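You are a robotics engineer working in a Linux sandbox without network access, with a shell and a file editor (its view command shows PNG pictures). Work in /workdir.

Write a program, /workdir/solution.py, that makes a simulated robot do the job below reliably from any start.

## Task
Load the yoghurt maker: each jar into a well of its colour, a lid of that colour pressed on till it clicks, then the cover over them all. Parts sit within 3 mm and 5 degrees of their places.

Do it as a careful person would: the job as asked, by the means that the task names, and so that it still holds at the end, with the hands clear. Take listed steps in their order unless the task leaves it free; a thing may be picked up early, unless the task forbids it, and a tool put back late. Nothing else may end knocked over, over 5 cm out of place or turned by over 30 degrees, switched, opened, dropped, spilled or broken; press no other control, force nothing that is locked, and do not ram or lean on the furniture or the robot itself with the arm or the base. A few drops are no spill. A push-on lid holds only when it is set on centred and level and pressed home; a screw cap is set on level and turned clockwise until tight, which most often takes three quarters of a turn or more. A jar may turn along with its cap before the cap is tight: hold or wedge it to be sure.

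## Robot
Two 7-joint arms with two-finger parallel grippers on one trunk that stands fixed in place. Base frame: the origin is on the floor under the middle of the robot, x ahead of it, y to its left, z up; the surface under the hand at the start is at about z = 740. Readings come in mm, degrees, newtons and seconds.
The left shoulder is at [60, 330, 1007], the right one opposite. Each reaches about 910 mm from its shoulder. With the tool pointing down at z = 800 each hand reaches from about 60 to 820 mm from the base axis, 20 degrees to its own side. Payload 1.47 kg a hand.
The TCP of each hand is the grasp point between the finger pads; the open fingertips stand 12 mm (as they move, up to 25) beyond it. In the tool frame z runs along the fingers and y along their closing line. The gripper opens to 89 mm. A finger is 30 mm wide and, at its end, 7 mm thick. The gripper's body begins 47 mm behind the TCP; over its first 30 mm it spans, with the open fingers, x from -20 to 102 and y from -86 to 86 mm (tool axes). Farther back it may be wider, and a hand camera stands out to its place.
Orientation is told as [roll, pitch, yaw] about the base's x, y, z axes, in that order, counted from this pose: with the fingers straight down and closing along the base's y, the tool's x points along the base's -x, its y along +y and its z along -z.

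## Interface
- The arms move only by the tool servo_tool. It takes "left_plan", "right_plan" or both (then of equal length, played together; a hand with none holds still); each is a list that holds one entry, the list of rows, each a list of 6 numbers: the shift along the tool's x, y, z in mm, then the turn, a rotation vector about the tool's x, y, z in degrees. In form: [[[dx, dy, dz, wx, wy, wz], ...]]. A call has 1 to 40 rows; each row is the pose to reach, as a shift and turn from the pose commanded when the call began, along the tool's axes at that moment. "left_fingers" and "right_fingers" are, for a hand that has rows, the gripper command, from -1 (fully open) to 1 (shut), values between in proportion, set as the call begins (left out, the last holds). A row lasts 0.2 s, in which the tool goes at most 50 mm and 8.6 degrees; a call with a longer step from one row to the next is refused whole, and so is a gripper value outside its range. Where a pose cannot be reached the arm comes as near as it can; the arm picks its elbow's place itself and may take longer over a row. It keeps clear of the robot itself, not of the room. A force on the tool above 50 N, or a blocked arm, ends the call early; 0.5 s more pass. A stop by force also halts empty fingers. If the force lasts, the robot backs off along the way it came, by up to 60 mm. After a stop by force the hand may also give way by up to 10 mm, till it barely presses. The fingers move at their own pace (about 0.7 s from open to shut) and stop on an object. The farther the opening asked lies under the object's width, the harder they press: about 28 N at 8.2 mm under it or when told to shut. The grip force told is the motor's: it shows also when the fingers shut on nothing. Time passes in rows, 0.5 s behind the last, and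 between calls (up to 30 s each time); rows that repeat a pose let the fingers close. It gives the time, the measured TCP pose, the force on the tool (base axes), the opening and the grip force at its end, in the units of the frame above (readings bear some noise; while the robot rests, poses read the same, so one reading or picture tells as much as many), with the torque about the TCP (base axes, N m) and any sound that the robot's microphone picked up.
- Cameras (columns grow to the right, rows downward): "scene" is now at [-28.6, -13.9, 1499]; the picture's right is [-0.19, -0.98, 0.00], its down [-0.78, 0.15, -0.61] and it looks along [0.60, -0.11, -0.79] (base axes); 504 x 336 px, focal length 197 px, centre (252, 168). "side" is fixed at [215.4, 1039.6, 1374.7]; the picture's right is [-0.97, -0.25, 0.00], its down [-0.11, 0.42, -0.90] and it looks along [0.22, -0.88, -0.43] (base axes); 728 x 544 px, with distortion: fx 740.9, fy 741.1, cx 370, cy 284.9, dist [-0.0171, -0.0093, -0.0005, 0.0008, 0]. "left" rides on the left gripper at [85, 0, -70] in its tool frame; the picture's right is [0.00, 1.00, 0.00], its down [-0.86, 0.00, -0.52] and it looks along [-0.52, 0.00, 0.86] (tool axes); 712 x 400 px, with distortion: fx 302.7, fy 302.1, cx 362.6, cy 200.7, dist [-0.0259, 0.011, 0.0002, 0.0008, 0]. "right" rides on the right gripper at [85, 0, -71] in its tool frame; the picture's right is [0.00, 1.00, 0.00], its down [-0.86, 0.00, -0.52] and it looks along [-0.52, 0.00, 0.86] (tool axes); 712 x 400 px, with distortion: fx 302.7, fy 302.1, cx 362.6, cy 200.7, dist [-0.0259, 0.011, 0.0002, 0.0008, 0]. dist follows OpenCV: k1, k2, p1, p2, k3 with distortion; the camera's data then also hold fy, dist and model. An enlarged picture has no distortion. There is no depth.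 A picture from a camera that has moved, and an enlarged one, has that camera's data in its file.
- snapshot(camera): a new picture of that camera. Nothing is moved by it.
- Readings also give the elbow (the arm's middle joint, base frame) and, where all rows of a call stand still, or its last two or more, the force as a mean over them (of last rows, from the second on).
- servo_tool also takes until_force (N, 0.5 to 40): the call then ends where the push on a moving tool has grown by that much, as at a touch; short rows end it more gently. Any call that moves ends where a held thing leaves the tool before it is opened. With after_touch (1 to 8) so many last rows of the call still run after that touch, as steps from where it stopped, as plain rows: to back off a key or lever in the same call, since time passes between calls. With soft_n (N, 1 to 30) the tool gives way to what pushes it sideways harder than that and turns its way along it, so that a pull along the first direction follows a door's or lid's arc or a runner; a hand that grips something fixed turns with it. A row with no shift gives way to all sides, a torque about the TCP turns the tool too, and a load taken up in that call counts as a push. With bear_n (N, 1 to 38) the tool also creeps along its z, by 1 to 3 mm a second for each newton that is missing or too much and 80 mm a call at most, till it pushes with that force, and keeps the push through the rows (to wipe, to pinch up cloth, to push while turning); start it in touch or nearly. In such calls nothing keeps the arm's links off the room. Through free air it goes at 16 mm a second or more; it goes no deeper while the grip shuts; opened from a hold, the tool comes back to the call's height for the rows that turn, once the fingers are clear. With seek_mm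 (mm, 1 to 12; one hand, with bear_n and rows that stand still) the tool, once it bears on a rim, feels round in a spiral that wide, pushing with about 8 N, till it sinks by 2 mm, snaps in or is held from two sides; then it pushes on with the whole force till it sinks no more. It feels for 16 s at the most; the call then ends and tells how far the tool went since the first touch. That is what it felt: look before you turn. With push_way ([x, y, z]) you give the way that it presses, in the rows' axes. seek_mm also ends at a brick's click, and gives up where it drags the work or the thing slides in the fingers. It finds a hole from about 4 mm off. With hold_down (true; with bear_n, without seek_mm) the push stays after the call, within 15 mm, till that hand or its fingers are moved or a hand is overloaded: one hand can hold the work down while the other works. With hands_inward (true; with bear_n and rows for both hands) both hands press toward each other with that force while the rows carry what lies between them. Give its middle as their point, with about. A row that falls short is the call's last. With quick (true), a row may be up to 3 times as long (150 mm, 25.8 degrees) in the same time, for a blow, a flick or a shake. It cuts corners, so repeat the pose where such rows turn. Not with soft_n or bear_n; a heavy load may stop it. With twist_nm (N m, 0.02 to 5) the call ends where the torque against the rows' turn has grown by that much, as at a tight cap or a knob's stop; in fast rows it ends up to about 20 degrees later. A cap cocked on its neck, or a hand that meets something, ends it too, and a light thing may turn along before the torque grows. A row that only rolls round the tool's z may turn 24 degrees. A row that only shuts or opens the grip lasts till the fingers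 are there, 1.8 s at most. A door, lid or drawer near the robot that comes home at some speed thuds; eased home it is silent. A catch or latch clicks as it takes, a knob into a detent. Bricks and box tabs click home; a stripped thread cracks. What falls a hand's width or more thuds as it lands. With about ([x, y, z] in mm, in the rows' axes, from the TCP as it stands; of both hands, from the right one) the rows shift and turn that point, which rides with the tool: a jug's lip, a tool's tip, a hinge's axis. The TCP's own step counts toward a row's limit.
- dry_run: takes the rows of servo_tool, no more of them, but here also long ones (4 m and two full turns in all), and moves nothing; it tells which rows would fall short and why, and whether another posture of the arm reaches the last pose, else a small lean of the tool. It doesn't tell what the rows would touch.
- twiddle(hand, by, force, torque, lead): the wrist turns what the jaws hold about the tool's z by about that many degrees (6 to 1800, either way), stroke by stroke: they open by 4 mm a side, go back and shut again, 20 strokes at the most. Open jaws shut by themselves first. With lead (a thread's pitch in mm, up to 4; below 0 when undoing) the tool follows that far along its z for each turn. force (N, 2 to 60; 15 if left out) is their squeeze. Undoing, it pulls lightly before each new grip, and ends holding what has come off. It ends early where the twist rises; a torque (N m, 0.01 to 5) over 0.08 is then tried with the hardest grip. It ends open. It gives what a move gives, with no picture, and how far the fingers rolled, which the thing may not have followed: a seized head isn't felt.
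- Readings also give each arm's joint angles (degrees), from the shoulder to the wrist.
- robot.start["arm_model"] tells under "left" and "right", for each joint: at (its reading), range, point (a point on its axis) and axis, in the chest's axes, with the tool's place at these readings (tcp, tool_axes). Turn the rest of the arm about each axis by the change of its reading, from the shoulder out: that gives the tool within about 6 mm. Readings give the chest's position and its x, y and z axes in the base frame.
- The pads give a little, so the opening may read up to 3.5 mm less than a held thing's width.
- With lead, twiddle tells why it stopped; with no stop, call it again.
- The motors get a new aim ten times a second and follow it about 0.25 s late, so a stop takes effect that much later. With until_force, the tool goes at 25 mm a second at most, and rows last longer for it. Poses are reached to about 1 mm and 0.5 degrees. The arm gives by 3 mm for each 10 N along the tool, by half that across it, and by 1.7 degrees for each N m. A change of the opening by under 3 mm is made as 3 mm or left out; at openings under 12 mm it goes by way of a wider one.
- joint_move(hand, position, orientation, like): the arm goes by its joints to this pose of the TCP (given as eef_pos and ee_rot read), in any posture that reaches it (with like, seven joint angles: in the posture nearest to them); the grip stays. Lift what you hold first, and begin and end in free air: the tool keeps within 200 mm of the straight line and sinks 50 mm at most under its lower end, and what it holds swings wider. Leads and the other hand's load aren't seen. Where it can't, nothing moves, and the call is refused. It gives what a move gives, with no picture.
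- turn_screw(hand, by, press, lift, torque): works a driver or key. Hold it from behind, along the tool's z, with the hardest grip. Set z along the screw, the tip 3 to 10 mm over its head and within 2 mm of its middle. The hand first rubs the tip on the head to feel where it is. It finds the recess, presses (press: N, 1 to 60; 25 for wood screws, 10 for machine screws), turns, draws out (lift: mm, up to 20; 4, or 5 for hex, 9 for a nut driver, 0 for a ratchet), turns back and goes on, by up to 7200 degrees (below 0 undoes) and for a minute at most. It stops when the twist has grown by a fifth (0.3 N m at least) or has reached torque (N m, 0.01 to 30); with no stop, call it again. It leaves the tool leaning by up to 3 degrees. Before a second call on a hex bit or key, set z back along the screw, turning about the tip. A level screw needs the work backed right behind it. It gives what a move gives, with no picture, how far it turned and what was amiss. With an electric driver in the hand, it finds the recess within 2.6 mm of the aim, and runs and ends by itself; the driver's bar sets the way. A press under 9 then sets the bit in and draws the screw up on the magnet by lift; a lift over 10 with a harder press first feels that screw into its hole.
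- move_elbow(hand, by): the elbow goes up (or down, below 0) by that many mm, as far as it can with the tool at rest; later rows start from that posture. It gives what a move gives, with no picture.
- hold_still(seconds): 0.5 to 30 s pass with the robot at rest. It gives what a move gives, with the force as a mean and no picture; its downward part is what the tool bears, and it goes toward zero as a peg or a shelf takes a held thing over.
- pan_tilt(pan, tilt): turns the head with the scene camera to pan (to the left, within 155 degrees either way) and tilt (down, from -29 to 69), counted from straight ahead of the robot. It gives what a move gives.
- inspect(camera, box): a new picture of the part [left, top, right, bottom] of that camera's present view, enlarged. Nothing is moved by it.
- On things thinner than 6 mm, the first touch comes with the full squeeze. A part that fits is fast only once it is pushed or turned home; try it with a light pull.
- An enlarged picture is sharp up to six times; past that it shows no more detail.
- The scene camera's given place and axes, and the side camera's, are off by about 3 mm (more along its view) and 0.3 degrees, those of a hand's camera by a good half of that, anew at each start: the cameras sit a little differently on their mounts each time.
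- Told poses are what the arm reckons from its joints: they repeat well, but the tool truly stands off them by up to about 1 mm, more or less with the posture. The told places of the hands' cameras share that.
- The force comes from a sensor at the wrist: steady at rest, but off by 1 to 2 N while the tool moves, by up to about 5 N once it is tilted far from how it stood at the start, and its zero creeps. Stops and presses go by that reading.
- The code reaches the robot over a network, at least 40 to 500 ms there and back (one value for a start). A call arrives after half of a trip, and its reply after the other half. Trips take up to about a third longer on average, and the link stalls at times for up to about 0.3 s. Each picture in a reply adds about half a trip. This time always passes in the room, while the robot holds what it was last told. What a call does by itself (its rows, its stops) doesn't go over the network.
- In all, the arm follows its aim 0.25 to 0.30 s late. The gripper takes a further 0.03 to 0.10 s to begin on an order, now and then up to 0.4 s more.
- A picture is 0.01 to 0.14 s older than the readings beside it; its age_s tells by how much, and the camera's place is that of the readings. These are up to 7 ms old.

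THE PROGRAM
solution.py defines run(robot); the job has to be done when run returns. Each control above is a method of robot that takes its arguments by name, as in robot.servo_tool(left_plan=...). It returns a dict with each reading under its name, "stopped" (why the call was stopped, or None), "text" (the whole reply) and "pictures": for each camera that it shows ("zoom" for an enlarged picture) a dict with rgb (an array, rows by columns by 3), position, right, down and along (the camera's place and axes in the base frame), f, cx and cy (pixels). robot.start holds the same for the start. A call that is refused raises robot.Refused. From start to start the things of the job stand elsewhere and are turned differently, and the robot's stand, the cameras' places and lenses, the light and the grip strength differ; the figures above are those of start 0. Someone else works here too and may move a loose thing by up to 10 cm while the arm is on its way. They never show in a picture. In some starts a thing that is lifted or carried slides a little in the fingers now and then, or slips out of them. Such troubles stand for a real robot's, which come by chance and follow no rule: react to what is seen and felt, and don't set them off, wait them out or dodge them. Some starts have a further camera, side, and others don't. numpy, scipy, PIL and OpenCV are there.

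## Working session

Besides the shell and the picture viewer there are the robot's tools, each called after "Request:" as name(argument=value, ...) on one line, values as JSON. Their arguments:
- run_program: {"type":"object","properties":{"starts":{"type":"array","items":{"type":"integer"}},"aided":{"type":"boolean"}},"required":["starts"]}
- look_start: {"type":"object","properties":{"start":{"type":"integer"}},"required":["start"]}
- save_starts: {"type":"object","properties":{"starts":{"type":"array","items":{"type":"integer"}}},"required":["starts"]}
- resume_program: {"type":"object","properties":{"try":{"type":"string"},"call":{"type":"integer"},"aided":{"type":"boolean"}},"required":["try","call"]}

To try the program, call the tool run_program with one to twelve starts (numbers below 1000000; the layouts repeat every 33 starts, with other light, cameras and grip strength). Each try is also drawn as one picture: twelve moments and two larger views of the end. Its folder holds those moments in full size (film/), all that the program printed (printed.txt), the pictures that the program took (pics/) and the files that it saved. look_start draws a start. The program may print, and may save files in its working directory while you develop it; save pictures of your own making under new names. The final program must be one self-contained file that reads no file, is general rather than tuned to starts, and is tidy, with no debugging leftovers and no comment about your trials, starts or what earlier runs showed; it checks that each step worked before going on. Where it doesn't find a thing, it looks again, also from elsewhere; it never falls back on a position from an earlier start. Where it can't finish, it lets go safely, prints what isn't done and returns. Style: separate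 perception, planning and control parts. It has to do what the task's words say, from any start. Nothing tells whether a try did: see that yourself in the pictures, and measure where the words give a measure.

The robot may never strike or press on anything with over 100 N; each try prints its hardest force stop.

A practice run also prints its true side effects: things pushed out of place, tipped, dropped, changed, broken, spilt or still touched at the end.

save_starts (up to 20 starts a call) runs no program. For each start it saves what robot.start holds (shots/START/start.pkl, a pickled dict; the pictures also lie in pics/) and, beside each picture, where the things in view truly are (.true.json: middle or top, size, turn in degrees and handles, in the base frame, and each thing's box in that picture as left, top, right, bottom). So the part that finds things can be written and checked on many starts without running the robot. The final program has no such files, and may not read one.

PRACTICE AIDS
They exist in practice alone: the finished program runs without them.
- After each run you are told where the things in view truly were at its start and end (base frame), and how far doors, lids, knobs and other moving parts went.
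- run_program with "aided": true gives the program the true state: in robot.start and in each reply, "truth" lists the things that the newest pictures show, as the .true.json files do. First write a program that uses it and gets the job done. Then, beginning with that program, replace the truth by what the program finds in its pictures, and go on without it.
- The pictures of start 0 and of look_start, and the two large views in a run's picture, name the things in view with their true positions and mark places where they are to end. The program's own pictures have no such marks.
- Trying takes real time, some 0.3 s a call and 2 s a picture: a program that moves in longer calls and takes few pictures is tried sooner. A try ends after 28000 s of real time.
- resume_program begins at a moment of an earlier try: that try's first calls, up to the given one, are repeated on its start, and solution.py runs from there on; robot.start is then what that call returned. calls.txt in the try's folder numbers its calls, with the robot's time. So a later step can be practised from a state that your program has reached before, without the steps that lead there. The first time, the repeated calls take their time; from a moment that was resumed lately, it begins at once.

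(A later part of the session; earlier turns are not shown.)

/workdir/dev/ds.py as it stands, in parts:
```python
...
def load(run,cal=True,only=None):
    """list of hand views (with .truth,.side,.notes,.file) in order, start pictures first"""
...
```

```bash
cd /workdir && cat src/1a_view.py
```

```text
# ======================================================================================
# Perception: from pictures to the places of the parts and the heights of the room
# ======================================================================================

# Weights of R, G and B that make a surface stand out from what lies round it. Where that
# depends on the light ("any"), every change of colour counts.
SIGNAL = {"red": (1, -1, 0), "yellow": (0.5, 0.5, -1), "blue": (-1, 0, 1),
          "pale": (0.6, 0.4, 0), "dark": (-0.4, -0.4, -0.2), "any": (0, 0, 0)}
PALE = len(COLOURS)                  # the channel of View.tints that follows the colours
EDGE_STEP, EDGE_BLUR, LEAST_EDGE = 0.5, 0.9, 2.0       # pixels, pixels, grey levels a pixel


def ramp(value, low, high):
    return np.clip((value - low) / (high - low), 0, 1)


def remap(image, pixels, outside=0):
    """The image at these (column, row) places, of any array shape."""
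    flat = pixels.reshape(-1, 2).astype(np.float32)
    padded = np.resize(flat, (len(flat) // 512 + 1, 512, 2))
    values = cv2.remap(image, padded, None, cv2.INTER_LINEAR, borderValue=(outside,) * 4)
    return values.reshape(-1, *image.shape[2:])[:len(flat)].reshape(pixels.shape[:-1] + image.shape[2:])


def picture_axes(picture):
    """The camera's right, down and along, as rows."""
    return Rotation.from_matrix([picture["right"], picture["down"], picture["along"]]).as_matrix()


class Camera:
    """How a camera sits on its hand: as told, and how far it truly is from there (`shift`)."""

    def __init__(self, picture, tool_position, tool_axes):
        self.place = (picture["position"] - tool_position) @ tool_axes
        self.turn = picture_axes(picture) @ tool_axes
        self.shift = np.zeros(3)

    def calibrate(self, pictures):
        """Find the shift from where the fully open fingers show in these pictures."""
        errors = []
        for view in (View(picture, self, None) for picture in pictures):
            fit = fit_outline([view], finger_outline, view.tool_position, view.tool_axes,
                              (7.5, 7.5, 10.5), 4 * view.tool_axes.T)
            if fit.holds(0.8):
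                errors.append((view.tool_position - fit.origin) @ view.tool_axes)
        if errors:
            self.shift = self.shift + np.median(errors, axis=0)


class View:
    """A picture from a hand's camera; the fingers, standing at `opening`, are masked out."""

    def __init__(self, picture, camera, opening):
        self.rgb, self.opening = np.asarray(picture["rgb"], np.float32), opening
        self.axes = picture_axes(picture)
        self.tool_axes = self.axes.T @ camera.turn
        self.tool_position = picture["position"] - self.tool_axes @ camera.place
        self.eye = picture["position"] + self.tool_axes @ camera.shift
        self.focal = np.array([picture["f"], picture.get("fy", picture["f"])])
        self.centre = np.array([picture["cx"], picture["cy"]]) - 0.5
        self.distortion = np.array(picture.get("dist", np.zeros(5)), float)

    def project(self, points):
        local = (points - self.eye) @ self.axes.T
        x, y = np.moveaxis(np.clip(local[..., :2] / np.maximum(local[..., 2:], 1), -2.5, 2.5), -1, 0)
        k1, k2, p1, p2, k3 = self.distortion
        square = np.minimum(x * x + y * y, 2.5)
        radial = 1 + square * (k1 + square * (k2 + square * k3))
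        bent = np.stack([x * radial + 2 * p1 * x * y + p2 * (square + 2 * x * x),
                         y * radial + 2 * p2 * x * y + p1 * (square + 2 * y * y)], axis=-1)
        return bent * self.focal + self.centre

    def from_tool(self, points):
        return self.tool_position + points @ self.tool_axes.T

    def clear(self):
        """1 where the picture shows the room, 0 on the fingers and along the border."""
        mask = np.zeros(self.rgb.shape[:2], np.uint8)
        mask[4:-4, 4:-4] = 1
        for box in finger_boxes(self.opening) if self.opening else ():
            corners = self.project(self.from_tool(np.array(list(itertools.product(*box.T)))))
            cv2.fillConvexPoly(mask, cv2.convexHull(np.round(corners).astype(np.int32)), 0)
        return cv2.erode(mask, np.ones((5, 5))).astype(np.float32)

    def tints(self, table):
        """How red, yellow, blue and pale each pixel is against the table at these points, 0 to 1."""
        r, g, b = np.moveaxis(np.log(cv2.GaussianBlur(self.rgb, (0, 0), 1.0) + 8), -1, 0)
        layers = np.dstack([r - g, b - g, r])
        seen = table[self.sees(table)]
        usual = remap(layers, self.project(seen)) if len(seen) > 30 else layers.reshape(-1, 3)
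        warm, cool, bright = np.moveaxis(layers - np.median(usual, axis=0), -1, 0)
        return np.dstack([ramp(warm - 0.4 * abs(cool), 0.16, 0.3),
                          ramp(-cool - 0.5 * abs(warm) - 0.3 * np.maximum(warm + cool, 0), 0.05, 0.12),
                          ramp(np.minimum(cool - warm, 3 * cool), 0.07, 0.16),
                          ramp(bright, -0.05, 0.25)]).astype(np.float32)

    def sees(self, points, columns=()):
        """Which points lie in the clear part of the picture and behind none of the columns."""
        pixels = self.project(points)
        framed = ((pixels > 6) & (pixels < np.array(self.rgb.shape[1::-1]) - 7)).all(axis=1)
        between_pads = abs((points - self.tool_position) @ self.tool_axes[:, 1]) < (self.opening or 0) / 2 - 1
        seen = (remap(self.clear, pixels) > 0.99) | (framed & between_pads)
        rays = self.eye - points
        for x, y, radius, bottom, top in columns:
            start, end = (np.clip((z - points[:, 2]) / rays[:, 2], 0, 1) for z in (bottom, top))
            to_axis = (x, y) - points[:, :2]
            nearest = (to_axis * rays[:, :2]).sum(axis=1) / ((rays[:, :2] ** 2).sum(axis=1) + 1e-9)
            miss = to_axis - np.clip(nearest, start, end)[:, None] * rays[:, :2]
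            seen &= (end <= start) | (np.linalg.norm(miss, axis=1) > radius + 1)
        return seen

    def edge_slopes(self, edges, reach):
        """For each edge point its pixel, its inward normal and the signal's slope along that."""
        pixels = self.project(edges.points)
        normals = unit(self.project(edges.points + 0.1 * edges.tangents) - pixels)[:, ::-1] * (1, -1)
        inward = self.project(edges.points + 0.1 * edges.inward) - pixels
        normals *= np.sign((inward * normals).sum(axis=1))[:, None]
        count = int(np.ceil(reach / EDGE_STEP)) + 4
        steps = np.arange(-count, count + 1) * EDGE_STEP
        lines = pixels[:, None] + steps[:, None] * normals[:, None]
        sideways = normals[:, None, ::-1] * (1, -1)
        colour = sum(remap(self.rgb, lines + k * sideways) for k in (-1, 0, 1)) / 3
        rise = ndimage.gaussian_filter1d(colour, EDGE_BLUR / EDGE_STEP, 1, order=1, mode="nearest") / EDGE_STEP
        slopes = np.where(edges.signals.any(axis=1)[:, None], (rise * edges.signals[:, None]).sum(axis=-1),
                          np.sqrt((rise ** 2).mean(axis=-1)))
        return pixels, normals, steps, slopes


# ---- Outlines: the edges that a thing shows to an eye, in the thing's own frame ----

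@dataclass
class Edges:
    """Points on edges. The signal rises from a point toward its `inward` side."""
    points: np.ndarray
    tangents: np.ndarray
    inward: np.ndarray
    signals: np.ndarray

    @staticmethod
    def of(points, tangents, inward, surface):
        return Edges(*np.broadcast_arrays(points, tangents, inward, np.array(SIGNAL[surface], float)))

    @staticmethod
    def joined(several):
        return Edges(*(np.vstack(arrays) for arrays in zip(*(vars(e).values() for e in several))))

    def __getitem__(self, keep):
        return Edges(*(array[keep] for array in vars(self).values()))

    def placed(self, origin, axes):
        return Edges(origin + self.points @ axes.T, self.tangents @ axes.T, self.inward @ axes.T, self.signals)


def circle(eye, radius, height, facing, inward, surface, middle=0.0, count=60):
    """The stretch of a level circle whose outside faces the eye by a cosine within `facing`.

    `inward` is (outward, upward): the way into the surface from that circle.
    """
    out = level(np.arange(count) * 360 / count)
    points = middle + radius * out + height * UP
    cosine = (unit(eye - points) * out).sum(axis=1)
    edges = Edges.of(points, np.cross(UP, out), inward[0] * out + inward[1] * UP, surface)
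    return edges[(cosine > facing[0]) & (cosine < facing[1])]


def flanks(eye, radius, low, high, surface):
    """The two sides of an upright cylinder, if the eye sees it obliquely."""
    across = np.hypot(*eye[:2])
    heights = np.linspace(low, high, 6 if across > 0.3 * abs(eye[2]) + radius else 0)
    spread = np.degrees(np.arccos(min(radius / across, 1)))
    out = level(bearing(eye) + np.repeat([-spread, spread], len(heights)))
    return Edges.of(radius * out + np.tile(heights, 2)[:, None] * UP, UP, -out, surface)


def passing(eye, edges, height):
    """How far from the axis the rays to these edge points pass that height."""
    rays = edges.points - eye
    return flat_distance(eye + rays * (height - eye[2]) / rays[:, 2:], (0, 0))


NEAR, FAR, ALL_ROUND = (0.1, 1), (-1, -0.02), (-1, 1)
CLOSE = 260.0                        # within this distance the finer edges show


def jar_outline(colour, eye, setting):
    across, over = np.hypot(*eye[:2]), eye[2] - YOGHURT_H
    edges = [circle(eye, LABEL_R, LABEL_HIGH, NEAR, (0, -1), colour),
             flanks(eye, LABEL_R, LABEL_LOW + 3, LABEL_HIGH - 3, colour)]
    if setting != "in well":
        edges.append(circle(eye, LABEL_R, LABEL_LOW, NEAR, (0, 1), colour))
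    if setting == "toppled" or over < 0.3 * across:         # the yoghurt shows from the side
        edges.append(circle(eye, YOGHURT_R + 0.5, YOGHURT_H, (0.4, 1), (0, -1), "pale"))
        edges.append(circle(eye, YOGHURT_R + 0.5, YOGHURT_LOW, (0.4, 1), (0, 1), "pale"))
    elif np.linalg.norm(eye) > CLOSE:
        edges.append(circle(eye, YOGHURT_R, YOGHURT_H, FAR, (-1, 0), "pale"))
    else:                                                   # the glass mirrors it up to the mouth
        top = circle(eye, YOGHURT_R, YOGHURT_H, ALL_ROUND, (-1, 0), "pale")
        mouth = circle(eye, MOUTH_R, JAR_H, (-1 if across < 32 else -0.35, 1), (-1, 0), "pale")
        edges += [circle(eye, YOGHURT_R, YOGHURT_H, (-1, -0.2), (-1, 0), "any"),
                  mouth[passing(eye, mouth, YOGHURT_H) > YOGHURT_R + 0.8],
                  top[(passing(eye, top, JAR_H) > MOUTH_R + 0.5) & (across < 48)]]
    return edges


def lid_outline(colour, eye, setting):
    edges = [circle(eye, LID_R, LID_H - 0.5, FAR, (-1, 0), colour),
             circle(eye, LID_R, 0.3, NEAR, (0, 1), colour)]
    if np.linalg.norm(eye) < CLOSE:
        edges.append(circle(eye, LID_R, LID_H - 1, (0.25, 1), (0, 1), "any"))
    return edges


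def cover_outline(colour, eye, setting):
    if np.linalg.norm(eye - KNOB_H * UP) < CLOSE - 60:      # from close by, the knob alone is plain to see
        bevel = circle(eye, KNOB_R, KNOB_H - KNOB_BEVEL, ALL_ROUND, (-1, 0), "any", count=40)
        return [circle(eye, KNOB_R, COVER_H, NEAR, (0, 1), "any", count=40),
                circle(eye, KNOB_R - KNOB_BEVEL, KNOB_H, (-1, -0.2), (-1, 0), "any", count=40),
                bevel[passing(eye, bevel, KNOB_H) > KNOB_R - KNOB_BEVEL + 1.5]]
    return [circle(eye, COVER_R, 0, ALL_ROUND, (-1, 0), "dark", count=120),
            circle(eye, KNOB_R - 1, KNOB_H - 2, FAR, (-1, 0), "pale", count=40),
            flanks(eye, KNOB_R, COVER_H + 4, KNOB_H - 5, "pale")]


def outline(part, setting=""):
    """The part's edges as a function of the eye's place."""
    edges = {"jar": jar_outline, "lid": lid_outline, "cover": cover_outline}[part.kind]
    return lambda eye: Edges.joined(edges(part.colour, eye, setting or ("" if part.upright else "toppled")))


def rim_outline(maker, eye):
    """The coloured rims of the wells, in the maker's frame."""
    several = []
    middles = WELL_CIRCLE_R * level(np.arange(WELLS) * 360 / WELLS)
    for middle, seat in zip(middles, maker.seats["jar"]):
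        arcs = [(RIM_OUTER_R, RIM_H, FAR, (-1, 0)), (RIM_OUTER_R, DECK_H + 0.3, NEAR, (0, 1))]
        if not seat.filled:
            arcs += [(RIM_INNER_R, RIM_H - RIM_BEVEL, NEAR, (1, 0)), (RIM_INNER_R, DECK_H + 0.4, (-1, -0.1), (0, 1))]
        edges = Edges.joined([circle(eye, *arc, seat.colour, middle, 40) for arc in arcs])
        nearest = np.sort(flat_distance(edges.points[:, None], middles), axis=1)
        several.append(edges[nearest[:, 1] > RIM_OUTER_R + 6])
    return Edges.joined(several)


def lid_tops_outline(maker, eye):
    """The tops of the closed lids, in the maker's frame."""
    return Edges.joined([circle(eye, LID_R, LID_H - 0.5, (-1, 0.05), (-1, 0), seat.colour,
                                (maker.place(seat) - maker.base) @ maker.axes, 40) for seat in maker.seats["lid"]])


def finger_outline(eye):
    """Edges of the fully open fingers, in the tool frame."""
    pad = FULL_OPENING / 2
    lines = [((16, pad + 3.3, 8.7), (16, pad + 6.1, 8.7), (0, 0, -1)),
             ((-11, pad, 10.6), (11, pad, 10.6), (0, 1, 0)),
             ((-15, pad, 7), (-15, pad, -20), (0, 1, 0)),
             ((16, pad + 6.43, 9), (16, pad + 6.43, -2), (0, -1, 0)),
             ((16, pad + 7.25, -8), (16, pad + 7.25, -20), (0, -1, 0))]
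    return Edges.joined([Edges.of(np.linspace(start, end, 12), unit(end - start), inward, "dark")
                         for start, end, inward in np.vstack([lines, np.multiply(lines, (1, -1, 1))])])


# ---- Fitting outlines to pictures ----

@dataclass
class Fit:
    origin: np.ndarray
    axes: np.ndarray
    support: float                   # the share of the visible outline that the pictures bear out
    count: int                       # the number of outline points that they bear out

    def holds(self, support=0.5, count=16):
        return self.support >= support and self.count >= count


def fit_outline(views, shape, origin, axes, search, shifts, turns=(), columns=()):
    """Move a thing till its outline, shape(eye), lies on the edges in the views.

    `shifts` and `turns` are its freedoms: vectors as long as it may be expected to be off, in
    mm and degrees. `search` tells how many mm it is first searched for along each shift.
    """
    shifts, turns = np.array(shifts, float), np.radians(np.reshape(turns, (-1, 3)))
    state, result = np.zeros(len(shifts) + len(turns)), Fit(origin, axes, 0.0, 0)

    def measure(reach_mm, reach_pixels):
        """For each view: how its edge points move with each freedom, and the slopes across them."""
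        for view in views:
            edges = shape((view.eye - result.origin) @ result.axes).placed(result.origin, result.axes)
            edges = edges[view.sees(edges.points, columns)]
            if len(edges.points) < 5:
                continue
            scale = view.focal[0] / np.median((edges.points - view.eye) @ view.axes[2])
            pixels, normals, steps, slopes = view.edge_slopes(edges, reach_pixels + reach_mm * scale)
            moves = [*shifts, *(np.cross(turn, edges.points - result.origin) for turn in turns)]
            rates = [((view.project(edges.points + 0.01 * m) - pixels) * normals).sum(axis=1) for m in moves]
            yield 100 * np.array(rates).T, steps, slopes, scale

    def apply(change):
        state[:] += change
        result.origin = origin + state[:len(shifts)] @ shifts
        result.axes = Rotation.from_rotvec(state[len(shifts):] @ turns).as_matrix() @ axes

    spans = [0.75 * np.arange(-int(mm / 0.75), int(mm / 0.75) + 1) for mm in search]
    grid = np.array(list(itertools.product(*spans))) / np.linalg.norm(shifts, axis=1)
    merit = -1e-3 * (grid ** 2).sum(axis=1)
    for rates, steps, slopes, scale in measure(np.linalg.norm(search), 1):
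        strength = ndimage.maximum_filter1d(np.sqrt(np.clip(slopes - 1, 0, 16)), 1 + 2 * int(1 + 0.5 * scale))
        index = np.clip(np.round((rates[:, :len(shifts)] @ grid.T - steps[0]) / EDGE_STEP), 0, len(steps) - 1)
        merit += np.take_along_axis(strength, index.astype(int), axis=1).sum(axis=0)
    apply(np.pad(grid[merit.argmax()], (0, len(turns))))

    for reach in (1.5, 0.8, 0.5):
        found = [(rates, *strongest(steps, slopes), np.full(len(rates), 0.4 + 0.15 * scale))
                 for rates, steps, slopes, scale in measure(reach, 1)]
        if not found:
            break
        rates, offsets, strengths, scatter = (np.concatenate(column) for column in zip(*found))
        trust = ramp(strengths, LEAST_EDGE, 3 * LEAST_EDGE) / scatter ** 2
        change = np.zeros_like(state)
        for softness in (4, 2, 1, 1, 1):
            weights = trust / (1 + ((offsets - rates @ change) / (softness * scatter)) ** 2) ** 2
            change = np.linalg.solve(rates.T * weights @ rates + PRIOR_WEIGHT * np.eye(len(state)),
                                     rates.T * weights @ offsets - PRIOR_WEIGHT * state)
        apply(change)
        borne_out = (strengths > LEAST_EDGE) & (abs(offsets - rates @ change) < 2 * scatter)
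        result.support, result.count = borne_out.mean(), borne_out.sum()
    return result


PRIOR_WEIGHT = 4.0                   # neighbouring edge points err alike, so they count for less


def strongest(steps, slopes):
    """Where each row of slopes has its highest peak, to a fraction of a step, and how high."""
    before, at, after = slopes[:, 2:-4], slopes[:, 3:-3], slopes[:, 4:-2]
    peaks = np.where((at >= before) & (at > after), at, 0)
    best = np.arange(len(slopes)), peaks.argmax(axis=1)
    fraction = (before - after)[best] / (2 * (before - 2 * at + after)[best] - 1e-9)
    return steps[best[1] + 3] + EDGE_STEP * np.clip(fraction, -0.5, 0.5), peaks[best]
```

```bash
cd /workdir && cat dev/ds.py && cat dev/lg.py && ls runs | tail -15 && ls dev
```

```text
"""dataset loading for development"""
import glob,pickle,os,sys,time,json
os.chdir('/workdir')
def note(*a,**k): pass
for f in sorted(glob.glob('src/[012]*.py')): exec(compile(open(f).read(),f,'exec'))
np.set_printoptions(precision=2,suppress=True,linewidth=190)
COL={'blueberry':'blue','maple':'yellow','strawberry':'red'}
def rot(rpy): return Rotation.from_euler('xyz',rpy,degrees=True).as_matrix()@np.diag([-1.,1,-1])
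def kind_of(t):
    k=t['name'].split(); return k[-1],('' if k[-1] in('cover','maker') else COL.get(k[0],k[0]))
def load(run,cal=True,only=None):
    """list of hand views (with .truth,.side,.notes,.file) in order, start pictures first"""
    L=pickle.load(open(run+'/log.pkl','rb')); files=sorted((f for f in glob.glob(run+'/pics/*.png') if '/000_' not in f),key=lambda f:int(f.split('/')[-1].split('_')[0]))
    raw=[]; last=L[0][2]; notes=[]
    cams={s:Camera(last['pictures'][s],np.array(last[s+'_eef_pos']),rot(last[s+'_ee_rot'])) for s in SIDES}
    def mk(side,pic,f,r):
        raw.append((side,dict(pic,rgb=cv2.imread(f)[:,:,::-1] if not only or len(raw)<13 or only(int(f.split('/')[-1].split('_')[0])) else np.zeros((2,2,3))),f,r.get('truth'),list(notes),last[side+'_opening'])); notes.clear()
    for s in SIDES: mk(s,last['pictures'][s],f'{run}/pics/000_{s}.png',last)
    i=0
    for n,k,r in L[1:]:
        if n=='note': notes.append(r); continue
        if 'left_eef_pos' in r: last=r
        if n in('snapshot','inspect'):
            if k['camera'] in SIDES and n=='snapshot': mk(k['camera'],r['pictures'][k['camera']],files[i],r)
            i+=1
    if cal:
        for s in SIDES: cams[s].calibrate([r[1] for r in raw if r[0]==s and r[5]>88][:4])
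    out=[]
    for side,pic,f,truth,notes,o in raw:
        v=View(pic,cams[side],o); v.side,v.file,v.truth,v.notes,v.pic,v.camera=side,f,truth,notes,pic,cams[side]; out.append(v)
    return out
def truth0(run):
    from g4 import truth
    n=int(run.split('start')[1])%33; os.chdir('dev'); T=truth(n); os.chdir('..'); return T
def draw(v,E,box=None,sc=2,ok=None,im=None):
    l,t,r,b=box or (0,0,712,400)
    if im is None: im=cv2.resize(v.rgb[t:b,l:r,::-1].astype(np.uint8),None,fx=sc,fy=sc,interpolation=cv2.INTER_CUBIC)
    for e in E:
        P=e.points if hasattr(e,'points') else e
        for u in (v.project(P)+.5-[l,t])*sc-.5: cv2.circle(im,(int(round(u[0])),int(round(u[1]))),1,(0,255,0),-1)
    return im
sys.path.insert(0,'/workdir/dev')
def tpart(t):
    k,c=kind_of(t); ce=np.array(t['centre'],float); h={'jar':32,'lid':7.3,'cover':56}[k]
    return Part(k,c,ce-[0,0,h])
def num(v): return int(v.file.split('/')[-1].split('_')[0])
def tmaker(v,m0):
    m=[t for t in v.truth if kind_of(t)[0]=='maker']
    if not m: return None
    base=np.array(m[0]['centre'],float); base[2]=740
    mk=Maker(base,m0.yaw,m0.colours)
    for t in v.truth:
        k,c=kind_of(t)
        if k in('jar','lid','cover'):
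            p=tpart(t)
            for s in mk.seats[k]:
                if np.linalg.norm(mk.place(s)-p.base)<4: s.filled=True
    return mk
_cache={}
def loaded(run):
    if run not in _cache:
        _cache.clear(); V=load(run); _cache[run]=V,find_maker([v for v in V[2:13]])
    return _cache[run]
def cases(run,kind):
    """views in which a part of that kind is held"""
    V,m0=loaded(run)
    for v in V:
        if abs(v.opening-GRIP_WIDTH[kind])>1.5: continue
        T=[t for t in v.truth if kind_of(t)[0]==kind]
        if not T: continue
        t=min(T,key=lambda t:np.linalg.norm(np.array(t['centre'])-v.tool_position))
        if np.linalg.norm(np.array(t['centre'])-v.tool_position)>(40 if kind!='cover' else 90): continue
        yield v,t,tpart(t),tmaker(v,m0)
def sheet(ims,cols,out='dev/t.png'):
    ims=list(ims)
    while len(ims)%cols: ims.append(ims[0]*0)
    cv2.imwrite(out,np.vstack([np.hstack(ims[i:i+cols]) for i in range(0,len(ims),cols)]))
def hand_frame(v):
    x,y,z=v.tool_axes.T; hd=unit(np.cross(UP,y)*(1,1,0)); hd=hd if hd@x>0 else -hd
    return np.degrees(np.arctan2(x[2],-z[2])),np.array([hd,np.cross(UP,hd),UP])
"""print a run's log compactly: lg.py run [from] [to]"""
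import pickle,sys,glob,numpy as np
np.set_printoptions(precision=1,suppress=True,linewidth=200)
run=sys.argv[1]; a=int(sys.argv[2]) if len(sys.argv)>2 else 0; b=int(sys.argv[3]) if len(sys.argv)>3 else 10**6
L=pickle.load(open(run+'/log.pkl','rb')); files=sorted((f for f in glob.glob(run+'/pics/*.png') if '/000_' not in f),key=lambda f:int(f.split('/')[-1].split('_')[0])); pi=0; ci=0
for i,(n,k,r) in enumerate(L):
    if n not in('note','start'): ci+=1
    f=None
    if n in('snapshot','inspect'): f=files[pi].split('/')[-1] if pi<len(files) else '?'; pi+=1
    if not a<=ci<=b: continue
    if n=='note': print('   note',*[np.round(w,2 if isinstance(w,float) else 1) if isinstance(w,(np.ndarray,float)) else w for w in r]); continue
    if f: print(ci,n,k['camera'],f); continue
    if n=='dry_run': print(ci,'dry',r['text'][:160]); continue
    s=k.get('hand') or ('left' if 'left_plan' in k else 'right')
    rows=k.get(s+'_plan',[[]])[0]
    extra={q:(round(v,2) if isinstance(v,float) else v) for q,v in k.items() if not q.endswith('_plan')}
    heard=[l for l in r['text'].splitlines() if l.startswith('heard')]
    print(ci,n[:5],s[0],len(rows),extra,'t',r.get('time_s'),np.array(r[s+'_eef_pos']),np.array(r[s+'_ee_rot']),'F',np.array(r[s+'_force']),'o',r[s+'_opening'],'g',r[s+'_grip_force'],(r.get('stopped') or '')[:70],*heard)
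013_start4
014_start1
015_start1
015_start99
016_start3
016_start46
016_start65
017_start4
017_start40
017_start45
017_start50
017_start51
017_start53
017_start54
017_start63
a.txt
b.txt
ba0.pkl
base.py
build.sh
cal.json
cal.py
cam.py
ds.py
exp_dry.py
exp_noise.py
exp_survey.py
fcal.pkl
g1.py
g2.py
g3.py
g4.py
g5.py
g6.py
g7.py
l3.txt
l4.txt
l40.txt
l45.txt
l46.txt
l50.txt
l51.txt
l53.txt
l54.txt
l63.txt
l65.txt
lg.py
m_a.jpg
m_b.jpg
m_c.jpg
m_s.jpg
mont.py
moves.py
ov.py
plan_test.py
rec.py
slide.py
slip.py
src_v1
src_v2
survey.py
survey.txt
survey2.py
t.jpg
t.png
t1.py
t10.py
t11.py
t12.py
t13.py
t14.py
t15.py
t16.py
t17.py
t2.jpg
t2.py
t3.py
t4.py
t5.py
t6.py
t7.py
t8.py
t9.py
table.pkl
```

```bash
cd /workdir && cat > dev/jt.py <<'EOF'
import sys, pickle, numpy as np
np.set_printoptions(precision=0, suppress=True, linewidth=200)
log = pickle.load(open(sys.argv[1] + '/log.pkl', 'rb'))
side = sys.argv[2]
m = log[0][2]['arm_model'][side]
print('range', m['range'])
last=None
for i,(n,kw,r) in enumerate(log):
    if n=='note':
        if r[0]=='transfer' or str(r[0]).startswith('Setback'): print(i,'   ', [np.round(x) if isinstance(x,(np.ndarray,float)) else x for x in r])
        continue
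    if n=='dry_run' and 'short' in r['text']: print(i,'DRY',r['text'][:400].replace('\n',' '))
    if n in('servo_tool','start') and (n=='start' or side+'_plan' in kw):
        j=np.array(r[side+'_joint angles'])
        if last is None or abs(j-last).max()>25:
            print(i, np.array(r[side+'_eef_pos']), np.array(r[side+'_ee_rot']), j, np.array(r[side+'_elbow']))
            last=j
EOF
python3 dev/jt.py runs/017_start50 left | cut -c1-420 | head -90
```

```text
range [[-175.0, 175.0], [-116.0, 118.0], [-175.0, 175.0], [-3.0, 181.0], [-175.0, 175.0], [-95.0, 178.0], [-175.0, 175.0]]
0 [ 382.   85. 1063.] [0. 0. 0.] [  42.  -14.   -4.  116.   -1.   78. -142.] [  46.  348. 1304.]
1 [ 368.  308. 1072.] [  0.   0. 120.] [ 10. -34.  -5. 130.  -2.  83. -53.] [ -55.  356. 1280.]
2 [ 360.  420. 1077.] [  0.   0. 180.] [ -8. -32.  -6. 128.  -3.  84. -13.] [ -53.  319. 1282.]
5 [ 620.  299. 1075.] [   0.   40. -180.] [ -4.  -9.   7. 127.  -2.  23.   6.] [  64.  324. 1305.]
9 [ 620.   10. 1075.] [ -0.  40. 180.] [  9.  11.  29. 100. -42.  43.  60.] [ 158.  289. 1285.]
11 [ 519.    9. 1075.] [ -0.  20. 180.] [  8.   4.  33. 101. -17.  62.  46.] [ 120.  293. 1296.]
13 [ 520.  190. 1075.] [ -0.  20. 180.] [ -0. -15.  18. 121.  -2.  55.  18.] [  31.  314. 1303.]
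17 [ 360.  420. 1077.] [ -0.   0. 180.] [-11. -32.  -4. 128.  -2.  84. -14.] [ -52.  312. 1282.]
30     ['transfer', 'right', 'yellow jar', array([706., -47., 741.]), np.float64(5.0), np.float64(24.0), np.float64(0.0), 'yellow jar of well 4', np.float64(2.0), np.float64(0.0)]
70     ['transfer', 'right', 'red jar', array([701.,  38., 741.]), np.float64(15.0), np.float64(30.0), np.float64(0.0), 'red jar of well 5', np.float64(0.0), np.float64(0.0)]
117     ['transfer', 'right', 'blue jar', array([641., 127., 740.]), np.float64(15.0), np.float64(23.0), np.float64(0.0), 'blue jar of well 0', np.float64(10.0), np.float64(0.0)]
126     ['Setback: the blue jar is no longer where it was']
128 [ 620.  298. 1075.] [ -0.  40. 180.] [ -6.  -9.  10. 127.  -2.  23.   5.] [  64.  322. 1305.]
132 [ 619.    8. 1074.] [ -0.  40. 180.] [  6.  12.  32. 100. -43.  43.  61.] [ 159.  291. 1285.]
134 [ 518.    8. 1074.] [ -0.  20. 180.] [  5.   4.  36. 101. -17.  62.  47.] [ 120.  294. 1296.]
136 [ 520.  189. 1075.] [ -0.  20. 180.] [ -3. -16.  20. 121.  -1.  55.  18.] [  30.  311. 1303.]
140 [ 360.  420. 1078.] [ -0.   0. 180.] [-13. -32.  -2. 128.  -2.  84. -15.] [ -51.  306. 1282.]
153     ['transfer', 'right', 'red jar', array([560., 117., 741.]), np.float64(0.0), np.float64(7.0), np.float64(0.0), 'red jar of well 1', np.float64(14.0), np.float64(0.0)]
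168     ['Setback: the red jar slipped out of the fingers']
170 [ 620.  298. 1076.] [ -0.  40. 180.] [ -9. -10.  12. 127.  -2.  22.   5.] [  63.  319. 1304.]
174 [ 618.    9. 1074.] [ -0.  40. 180.] [  4.  12.  35. 100. -45.  44.  62.] [ 160.  293. 1285.]
176 [ 518.    8. 1074.] [ -0.  20. 180.] [  2.   4.  39. 101. -18.  61.  47.] [ 119.  295. 1297.]
178 [ 519.  189. 1075.] [ -0.  20. 180.] [ -9. -16.  25. 121.   1.  54.  16.] [  27.  302. 1302.]
182 [ 360.  419. 1077.] [ -0.   0. 180.] [-16. -33.  -0. 129.  -1.  84. -16.] [ -50.  300. 1282.]
195     ['transfer', 'left', 'red jar', array([416., 149., 741.]), np.float64(-25.0), np.float64(2.0), -90, 'None', np.float64(-30.0), 0]
197 [404. 150. 822.] [  -0.   65. -178.] [ 133.  -37.  -93.  167. -132.   84.  145.] [ 220.  424. 1240.]
208 [430. 113. 835.] [  0. -25. 150.] [ 149.  -56. -102.  107.  -45.   91.   35.] [ 301.  413. 1161.]
217     ['transfer', 'right', 'yellow jar', array([464., -63., 741.]), np.float64(0.0), np.float64(33.0), np.float64(0.0), 'yellow jar of well 6', np.float64(4.0), np.float64(0.0)]
218 [ 359.  420. 1077.] [   0.    0. -180.] [ 70. -66. -44. 124. -42. 109.  33.] [   9.  581. 1158.]
258     ['transfer', 'left', 'blue jar', array([729., 124., 741.]), np.float64(25.0), np.float64(38.0), np.float64(0.0), 'blue jar of well 3', np.float64(-49.0), np.float64(0.0)]
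261 [726. 124. 842.] [   0.   25. -142.] [ 170.  -59. -124.   75.  -75.   71.   95.] [ 330.  335. 1133.]
271 DRY left hand would fall short: row 7, 8, 9, 10, 11, 12 (row 7: joint 1 at its end (1 is at the shoulder); short by 52.0 mm and 11.0 degrees; another posture of the arm reaches the last pose)
272 DRY left hand would fall short: row 7, 8, 9, 10, 11, 12 (row 7: joint 1 at its end (1 is at the shoulder); short by 47.0 mm and 9.0 degrees; another posture of the arm reaches the last pose)
273 DRY left hand would fall short: row 11, 12, 13, 14, 15, 16 (row 11: joint 1 at its end (1 is at the shoulder); short by 41.0 mm and 7.0 degrees; another posture of the arm reaches the last pose)
274     ['Setback: the left hand has no free way']
286 [ 359.  419. 1076.] [   0.   -0. -180.] [ 70. -66. -44. 124. -42. 108.  32.] [   7.  579. 1161.]
287 [ 619.  300. 1075.] [  -0.   40. -180.] [ 95. -53. -68. 120. -78.  59.  52.] [ 130.  547. 1198.]
291 [ 620.   10. 1075.] [  -0.   40. -180.] [152. -37. -95.  97. -76.  66.  74.] [ 242.  368. 1239.]
295 [ 520.  190. 1075.] [   0.   20. -180.] [110. -51. -60. 115. -60.  84.  59.] [ 177.  513. 1210.]
299 [ 359.  419. 1077.] [   0.   -0. -180.] [ 77. -72. -44. 123. -46. 114.  38.] [  34.  598. 1135.]
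312     ['transfer', 'right', 'blue jar', array([616.,  93., 741.]), np.float64(10.0), np.float64(62.0), np.float64(0.0), 'blue jar of well 0', np.float64(65.0), np.float64(0.0)]
351     ['transfer', 'right', 'red jar', array([426., 115., 741.]), np.float64(0.0), np.float64(51.0), np.float64(0.0), 'red jar of well 1', np.float64(-1.0), np.float64(0.0)]
419     ['transfer', 'left', 'blue jar', array([730., 124., 741.]), np.float64(25.0), np.float64(38.0), np.float64(0.0), 'blue jar of well 3', np.float64(-64.0), np.float64(0.0)]
422 [726. 121. 842.] [   0.   25. -142.] [ 167.  -63. -116.   74.  -82.   76.   96.] [ 336.  344. 1117.]
431 DRY left hand would fall short: row 7, 8, 9, 10, 11, 12 (row 7: joint 1 at its end (1 is at the shoulder); short by 24.0 mm and 6.0 degrees; another posture of the arm reaches the last pose)
432 DRY left hand would fall short: row 7, 8, 9, 10, 11, 12 (row 7: joint 1 at its end (1 is at the shoulder); short by 24.0 mm and 6.0 degrees; another posture of the arm reaches the last pose)
433 DRY left hand would fall short: row 11, 12, 13, 14, 15, 16 (row 11: joint 1 at its end (1 is at the shoulder); short by 30.0 mm and 7.0 degrees; another posture of the arm reaches the last pose)
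434     ['Setback: the left hand has no free way']
446 [ 358.  418. 1076.] [   0.    0. -180.] [ 76. -71. -44. 123. -45. 113.  37.] [  29.  595. 1138.]
447 [ 619.  298. 1075.] [  -0.   40. -180.] [101. -63. -66. 120. -86.  69.  53.] [ 153.  568. 1159.]
451 [ 619.    9. 1075.] [  -0.   40. -180.] [152. -47. -86.  97. -85.  75.  75.] [ 270.  384. 1211.]
455 [ 518.  189. 1075.] [  -0.   20. -180.] [116. -60. -59. 115. -67.  92.  62.] [ 206.  524. 1179.]
459 [ 358.  418. 1076.] [  -0.    0. -180.] [ 83. -77. -42. 123. -49. 119.  42.] [  60.  610. 1109.]
472     ['transfer', 'left', 'blue jar', array([731., 125., 741.]), np.float64(25.0), np.float64(38.0), np.float64(0.0), 'blue jar of well 3', np.float64(-34.0), np.float64(0.0)]
474 [728. 122. 843.] [  -0.   25. -142.] [ 165.  -69. -108.   74.  -89.   81.   96.] [ 342.  353. 1098.]
483 DRY left hand would fall short: row 7, 8, 9, 10, 11, 12 (row 7: joint 1 at its end (1 is at the shoulder); short by 87.0 mm and 15.0 degrees; another posture of the arm reaches the last pose)
484 DRY left hand would fall short: row 7, 8, 9, 10, 11, 12 (row 7: joint 1 at its end (1 is at the shoulder); short by 85.0 mm and 15.0 degrees; another posture of the arm reaches the last pose)
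485 DRY left hand would fall short: row 10, 11, 12, 13, 14, 15, 16 (row 10: joint 1 at its end (1 is at the shoulder); short by 4.0 mm and 1.0 degrees; another posture of the arm reaches the last pose)
486     ['Setback: the left hand has no free way']
498 [ 361.  421. 1077.] [  -0.    0. -180.] [ 81. -76. -43. 122. -48. 118.  40.] [  54.  606. 1118.]
499 [ 620.  300. 1076.] [ -0.  40. 180.] [105. -71. -63. 120. -91.  77.  52.] [ 174.  578. 1124.]
503 [ 620.   10. 1076.] [  0.  40. 180.] [152. -55. -80.  97. -92.  83.  75.] [ 292.  392. 1183.]
507 [ 520.  191. 1076.] [  0.  20. 180.] [121. -67. -57. 114. -72.  99.  64.] [ 231.  528. 1150.]
511 [ 361.  422. 1077.] [ -0.  -0. 180.] [ 89. -82. -41. 121. -52. 125.  46.] [  88.  615. 1089.]
524     ['transfer', 'right', 'yellow jar', array([616.,  25., 742.]), np.float64(0.0), np.float64(33.0), np.float64(0.0), 'yellow jar of well 2', np.float64(14.0), np.float64(0.0)]
562     ['transfer', 'right', 'blue jar', array([732., 125., 742.]), np.float64(30.0), np.float64(39.0), np.float64(0.0), 'blue jar of well 3', np.float64(103.0), np.float64(0.0)]
606     ['transfer', 'right', 'red lid', array([588., -60., 740.]), np.float64(0.0), np.float64(27.0), np.float64(0.0), 'red lid of well 5', np.float64(0.0), np.float64(0.0)]
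656     ['transfer', 'right', 'yellow lid', array([ 482., -476.,  742.]), np.float64(0.0), np.float64(-19.0), np.float64(0.0), 'yellow lid of well 2', np.float64(24.0), np.float64(0.0)]
709     ['transfer', 'right', 'yellow lid', array([ 457., -358.,  741.]), np.float64(0.0), np.float64(-4.0), np.float64(0.0), 'yellow lid of well 4', np.float64(-23.0), np.float64(0.0)]
773     ['transfer', 'right', 'yellow lid', array([424.,   8., 742.]), np.float64(0.0), np.float64(43.0), np.float64(0.0), 'yellow lid of well 6', np.float64(49.0), np.float64(0.0)]
824     ['transfer', 'right', 'blue lid', array([ 449., -168.,  742.]), np.float64(0.0), np.float64(28.0), np.float64(0.0), 'blue lid of well 3', np.float64(78.0), np.float64(0.0)]
878     ['transfer', 'right', 'red lid', array([ 428., -243.,  740.]), np.float64(0.0), np.float64(13.0), np.float64(0.0), 'red lid of well 1', np.float64(4.0), np.float64(0.0)]
933     ['transfer', 'right', 'blue lid', array([ 462., -595.,  741.]), np.float64(0.0), np.float64(-33.0), np.float64(0.0), 'blue lid of well 0', np.float64(-50.0), np.float64(0.0)]
1005     ['transfer', 'right', 'cover', array([ 708., -522.,  742.]), np.float64(5.0), np.float64(-17.0), np.float64(0.0), 'cover', np.float64(7.0), np.float64(0.0)]
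```

```bash
cd /workdir && grep -n "transfer right yellow jar \[46" -A3 dev/l50.txt | cut -c1-200; sed -n 150,170p runs/017_start50/calls.txt; cat dev/plan_test.py
```

```text
218:   note transfer right yellow jar [464.4 -63.1 741. ] 0.0 33.43 0.0 yellow jar of well 6 3.93 0.0
219-151 servo l 15 {} t 302.9 [ 358.7  420.5 1077.1] [   0.     0.  -179.6] F [0.  0.2 0. ] o 60.0 g 0.1 
220-152 dry every row is in reach
221-153 servo r 13 {'right_fingers': -0.46} t 306.6 [463.3 -63.6 840.7] [   0.    -0.2 -146.5] F [-0.3  0.   0.4] o 64.8 g 0.0 
150 297.0 s servo_tool
151 302.9 s servo_tool
152 303.2 s dry_run
153 306.6 s servo_tool
154 306.9 s snapshot
155 308.4 s servo_tool
156 312.0 s servo_tool
157 313.8 s servo_tool
158 314.1 s snapshot
159 314.7 s dry_run
160 317.1 s servo_tool
161 321.1 s servo_tool
162 321.4 s snapshot
163 323.1 s servo_tool
164 327.5 s servo_tool
165 327.9 s snapshot
166 333.1 s servo_tool
167 333.4 s snapshot
168 335.1 s servo_tool
169 337.1 s servo_tool
170 338.7 s servo_tool
import sys,time,pickle,json
exec(open('/workdir/src/0_model.py').read()); exec(open('/workdir/src/2_planning.py').read())
sys.path.insert(0,'/workdir/dev')
import os; os.chdir('/workdir/dev')
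from g4 import truth
COL={'blueberry':'blue','maple':'yellow','strawberry':'red'}
TB=pickle.load(open('table.pkl','rb'))
def fake_room(xe,ye):
    cell=5.; corner=(200,-750); X,Y=np.mgrid[200:1150:cell,-750:600:cell]; H=np.zeros_like(X)
    H[(X>xe+268)&(Y>ye+3)]=905
    card=(X>xe+410)&(X<xe+640)&(Y>ye-450)&(Y<ye-20); H[card]=740+(X[card]-xe-410)*1.2
    return Room(corner,cell,H,740.)
def make(n):
    T=truth(n); s=pickle.load(open(f'../shots/{n}/start.pkl','rb'))
    M=[t for t in T if t['name']=='yoghurt maker'][0]
    maker=Maker([*M['centre'][:2],740],M['yaw']+270,['blue','red','yellow','blue','yellow','red','yellow'])
    loose=[]
    for t in T:
        k=t['name'].split(); 
        if k[-1]=='maker': continue
        loose.append(Part(k[-1],'' if k[-1]=='cover' else COL.get(k[0],k[0]),np.array([*t['centre'][:2],740.])))
    xe,ye=TB[n]; xe=30+50*round((xe-30)/50); ye=40+50*round((ye-40)/50)
    w=World(maker,loose,fake_room(xe,ye),[p.base.copy() for p in loose]+[maker.base])
    return w,Planner({h:Reach(s['arm_model'][h],np.array(s['chest position'])) for h in SIDES})
def step(w,P,tr):
    g=tr.grip; p=g.part
    r=next(P.routes(w,tr.side,tr.source.pose(g),tr.target.pose(g,50),GRIP_WIDTH[p.kind],g),None)
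    out=f"{tr.side[0]}{g.tilt-tr.source.lean:.0f}({tr.source.heading:.0f},{tr.target.heading:.0f})>{tr.seat.well if tr.seat else 'L' if tr.target.lean else 'S'}"+('' if r else 'NOROUTE')
    if tr.seat: w.count_in(p,tr.seat)
    else:
        p.times_staged+=bool(tr.target.lean) or p.upright
        q=Part.resting(p.kind,p.colour,tr.target.spot,leaning(tr.target.heading,tr.target.lean)); p.base,p.up=q.base,q.up
    return out
if __name__=='__main__':
  mode=sys.argv[1]; rng=np.random.default_rng(1)
  for n in map(int,sys.argv[2:]):
    w,P=make(n); t0=time.time(); out=[]
    if mode=='all':
      for kind in ('jar','lid','cover'):
        while w.maker.vacant(kind):
            tr=P.next_transfer(w,kind)
            if tr is None: out.append('STUCK '+str([p.base[:2] for p in w.loose if p.kind==kind])); break
            out.append(step(w,P,tr))
        out.append('|')
    else:
      for k in range(4):
        w,P=make(n); jars=[p for p in w.loose if p.kind=='jar']; rng.shuffle(jars); gone=rng.integers(0,6)
        for p in jars[1:1+gone]: w.count_in(p,[s for s in w.maker.vacant('jar') if s.colour==p.colour][0])
        p=jars[0]; a=rng.uniform(0,360)
        for _ in range(50):
            q=Part.resting('jar',p.colour,p.spot+rng.uniform(10,40)*level(rng.uniform(0,360)),level(a))
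            if column_gaps(q.spot,w.columns(without=[p])).min()>33: break
        p.base,p.up=q.base,q.up; out.append(f'[{p.spot[0]:.0f},{p.spot[1]:.0f} a{a:.0f} n{7-gone}]')
        while p.lying:
            tr=P.righting(w,p)
            if tr is None: out.append('STUCK'); break
            out.append(step(w,P,tr))
    print(n,w.maker.base[:2],f'{time.time()-t0:.0f}s',' '.join(out),flush=True)
```

```bash
cd /workdir && cp solution.py dev/solution_v2_dev.py && cat > solution.py <<'EOF'
import numpy as np
def run(robot):
    s=robot.start
    print(s['left_joint angles'], s['left_elbow'], s['time_s'])
    r=robot.move_elbow(hand='left', by=300)
    print(r['text'])
    r=robot.move_elbow(hand='left', by=300)
    print(r['left_joint angles'], r['left_elbow'], r['left_eef_pos'], r['time_s'])
    r=robot.joint_move(hand='left', position=r['left_eef_pos'], orientation=r['left_ee_rot'], like=[0,-30,0,130,0,84,0])
    print(r['text'])
EOF
```

```text
(no output)
```

Request:
resume_program(try="017_start50", call=151)

```text
start 50: the program ran to its end; ended at 307 s after 3 calls; force stops 0; side effects: none; picture: runs/018_start50/film.png
truly, at the start (base frame, mm): yoghurt maker middle [647.0, -256.0, 765.0], turned -89.0 degrees; blueberry yoghurt jar middle [642.0, 125.0, 772.0], turned -50.0 degrees; maple yoghurt jar middle [706.0, -49.0, 772.0], turned -74.0 degrees; strawberry yoghurt jar middle [560.0, 116.0, 772.0], turned -91.0 degrees; maple yoghurt jar middle [464.0, -64.0, 772.0], turned -129.0 degrees; blueberry yoghurt jar middle [730.0, 123.0, 772.0], turned -95.0 degrees; strawberry yoghurt jar middle [702.0, 37.0, 772.0], turned -16.0 degrees; maple yoghurt jar middle [616.0, 24.0, 772.0], turned -112.0 degrees; yoghurt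 maker cover middle [708.0, -525.0, 796.0], turned -86.0 degrees; blue jar lid middle [449.0, -170.0, 747.0], turned -3.0 degrees; yellow jar lid middle [482.0, -478.0, 747.0], turned 24.0 degrees; red jar lid middle [430.0, -244.0, 747.0], turned -4.0 degrees; yellow jar lid middle [435.0, 48.0, 747.0], turned -14.0 degrees; blue jar lid middle [463.0, -597.0, 747.0], turned 150.0 degrees; red jar lid middle [590.0, -61.0, 747.0], turned -1.0 degrees; yellow jar lid middle [458.0, -359.0, 747.0], turned 178.0 degrees
truly, at the end (base frame, mm): yoghurt maker middle [647.0, -256.0, 765.0], turned -89.0 degrees; blueberry yoghurt jar middle [617.0, 92.0, 772.0], turned -50.0 degrees; maple yoghurt jar middle [602.0, -315.0, 810.0], turned -96.0 degrees; strawberry yoghurt jar middle [426.0, 115.0, 772.0], turned 19.0 degrees; maple yoghurt jar middle [464.0, -64.0, 772.0], turned -129.0 degrees; blueberry yoghurt jar middle [730.0, 123.0, 772.0], turned -95.0 degrees; strawberry yoghurt jar middle [666.0, -328.0, 810.0], turned -46.0 degrees; maple yoghurt jar middle [616.0, 24.0, 772.0], turned -112.0 degrees; yoghurt maker cover middle [708.0, -525.0, 796.0], turned -86.0 degrees; blue jar lid middle [449.0, -170.0, 747.0], turned -3.0 degrees; yellow jar lid middle [482.0, -478.0, 747.0], turned 24.0 degrees; red jar lid middle [430.0, -244.0, 747.0], turned -4.0 degrees; yellow jar lid middle [424.0, 7.0, 747.0], turned 2.0 degrees; blue jar lid middle [463.0, -597.0, 747.0], turned 150.0 degrees; red jar lid middle [590.0, -61.0, 747.0], turned -1.0 degrees; yellow jar lid middle [458.0, -359.0, 747.0], turned 178.0 degrees
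[70.4, -66.5, -44.2, 123.7, -42.5, 109.0, 33.0] [9.1, 581.1, 1158.0] 302.9
time_s: 304.8
left_eef_pos: [359.6, 419.8, 1076.6]
left_ee_rot: [0.0, -0.1, -179.7]
left_force: [0.1, 0.0, -0.2]
left_moment: [0.0, 0.03, -0.01]
left_opening: 60.0
left_grip_force: 0.0
left_joint angles: [14.6, -35.6, -22.2, 127.9, -12.8, 85.9, -2.4]
left_elbow: [-62.1, 382.2, 1273.2]
left hand out of reach, approached as far as the arm can: row 1
right_eef_pos: [360.0, -419.8, 1077.1]
right_ee_rot: [0.2, -0.1, -180.0]
right_force: [-0.1, 0.0, 0.1]
right_moment: [0.01, -0.03, 0.02]
right_opening: 88.7
right_grip_force: 0.1
right_joint angles: [31.3, -40.8, -32.4, 127.2, -20.7, 89.0, 6.0]
right_elbow: [-60.0, -436.0, 1258.0]
chest position: [0.1, -0.1, 1006.9]
chest axes: [[1.0, -0.0001, 0.0], [0.0001, 1.0, 0.0001], [0.0, -0.0001, 1.0]]
head pan, tilt: [-13.9, 51.8]
[4.1, -33.7, -15.0, 128.1, -8.3, 84.8, -7.3] [-58.8, 351.8, 1278.9] [359.4, 420.1, 1076.8] 306.0
time_s: 307.2
left_eef_pos: [359.4, 419.9, 1076.9]
left_ee_rot: [0.0, -0.1, -179.7]
left_force: [0.3, 0.5, -0.1]
left_moment: [-0.08, 0.04, -0.02]
left_opening: 60.0
left_grip_force: 0.1
left_joint angles: [-4.2, -32.8, -9.1, 128.2, -5.0, 84.3, -11.0]
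left_elbow: [-55.0, 330.2, 1281.1]
right_eef_pos: [360.0, -419.8, 1077.1]
right_ee_rot: [0.2, -0.1, -179.9]
right_force: [-0.1, 0.2, 0.1]
right_moment: [-0.02, -0.03, 0.02]
right_opening: 88.7
right_grip_force: 0.0
right_joint angles: [31.3, -40.8, -32.4, 127.2, -20.7, 89.0, 6.0]
right_elbow: [-60.0, -436.0, 1258.0]
chest position: [0.1, -0.1, 1006.9]
chest axes: [[1.0, 0.0, 0.0], [0.0, 1.0, 0.0001], [0.0, -0.0001, 1.0]]
head pan, tilt: [-13.9, 51.8]
```

```bash
cd /workdir && cp dev/solution_v2_dev.py solution.py && cat > dev/jt2.py <<'EOF'
import sys, pickle, numpy as np
np.set_printoptions(precision=0, suppress=True, linewidth=250)
for run in sys.argv[1:]:
    log = pickle.load(open(run + '/log.pkl', 'rb'))
    last=None; out=[]; mx={'left':0,'right':0}; lowest=2000
    for i,(n,kw,r) in enumerate(log):
        if n=='note':
            if r[0]=='transfer': out.append(f"{r[1][0]}{last[r[1]+'_joint angles'][0]:.0f}/{last[r[1]+'_elbow'][2]-1007:.0f}")
            continue
        if 'left_joint angles' in r:
            last=r
            for s in mx: mx[s]=max(mx[s],abs(r[s+'_joint angles'][0])); lowest=min(lowest,r[s+'_elbow'][2])
    print(run[-7:], mx, lowest, ' '.join(out))
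EOF
python3 dev/jt2.py runs/016* runs/017*
```

```text
_start3 {'left': 34.6, 'right': 59.2} 1127.0 r-22/276 r-18/274 r-11/238 r-11/228 r-2/297 r-12/276 r1/281 r6/255 r-1/287 r-2/268 r-2/288 l-22/276 r-6/275 r9/283 r10/236 r-3/241
start46 {'left': 109.3, 'right': 52.6} 1068.0 r6/271 l33/249 l50/130 l39/133 r-1/274 r20/166 r3/273 l38/244 r-30/275 r-4/162 r1/186 r10/145 r-0/157 l43/232 l40/80 r-39/271 r-12/120
start65 {'left': 116.6, 'right': 78.4} 1084.0 r22/261 l-8/275 r17/266 r26/225 r-6/193 l-2/275 r4/273 r10/250 r12/242 r15/228 r2/272 r18/166 r6/202 r5/253 r8/245 r21/142 r1/139
_start4 {'left': 37.5, 'right': 56.3} 1135.0 r10/269 r21/213 l-14/276 l32/158 r12/268 l-10/275 r-2/273 r18/252 l-6/274 r-6/275 r10/254 r18/253 l-6/275 r-10/275 l-11/276 r-12/275
start40 {'left': 40.0, 'right': 76.5} 1106.9 r21/262 r25/258 r18/189 r26/197 r10/162 l-10/276 l29/125 r22/260 r29/223 r29/227 r17/202 r24/168 r20/240 r15/253 r6/157 r25/140
start45 {'left': 60.6, 'right': 85.4} 1093.0 r26/256 r25/244 l4/272 l39/158 l26/159 l53/157 r15/265 r9/159 r24/158 r12/195 r20/214 r11/245 r14/239 r30/142 r0/150
start50 {'left': 171.0, 'right': 70.0} 1076.8 r18/264 r23/267 r18/253 r28/254 l-16/275 r31/251 l70/152 r31/250 r20/194 l76/128 l83/103 r39/237 r49/244 r7/257 r22/223 r33/255 r28/260 r13/183 r23/272 r23/215 r21/175
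start51 {'left': 40.2, 'right': 78.6} 1120.1 r22/260 r27/165 r8/216 l-7/275 l29/208 l33/170 l28/161 r8/271 r16/225 r20/261 r20/234 r23/175 l-2/275 r-10/276 r10/166
start53 {'left': 41.8, 'right': 157.9} 1032.0 r-142/240 l-8/275 l25/122 r-138/233 r-156/113 l-23/276 r-63/252 l-28/274 r-73/237 r-118/148 r-129/87 r-129/112 r-129/123 r-138/109 r-124/160 r-127/48 r-153/98
start54 {'left': 38.4, 'right': 83.4} 1071.2 r24/259 l-11/275 r17/264 l0/273 l34/152 r-16/275 l-1/274 r-22/275 r-8/201 r6/157 r-2/140 r-4/201 r12/142 r19/127 r-13/194 r-18/121
start63 {'left': 41.1, 'right': 55.5} 1049.1 r9/270 r19/152 l-11/276 r-19/277 l-5/274 l29/132 r-32/274 r0/168 r9/142 r1/187 r-1/153 r-3/182 l-8/277 r-20/275 l-7/276 r-43/270
```

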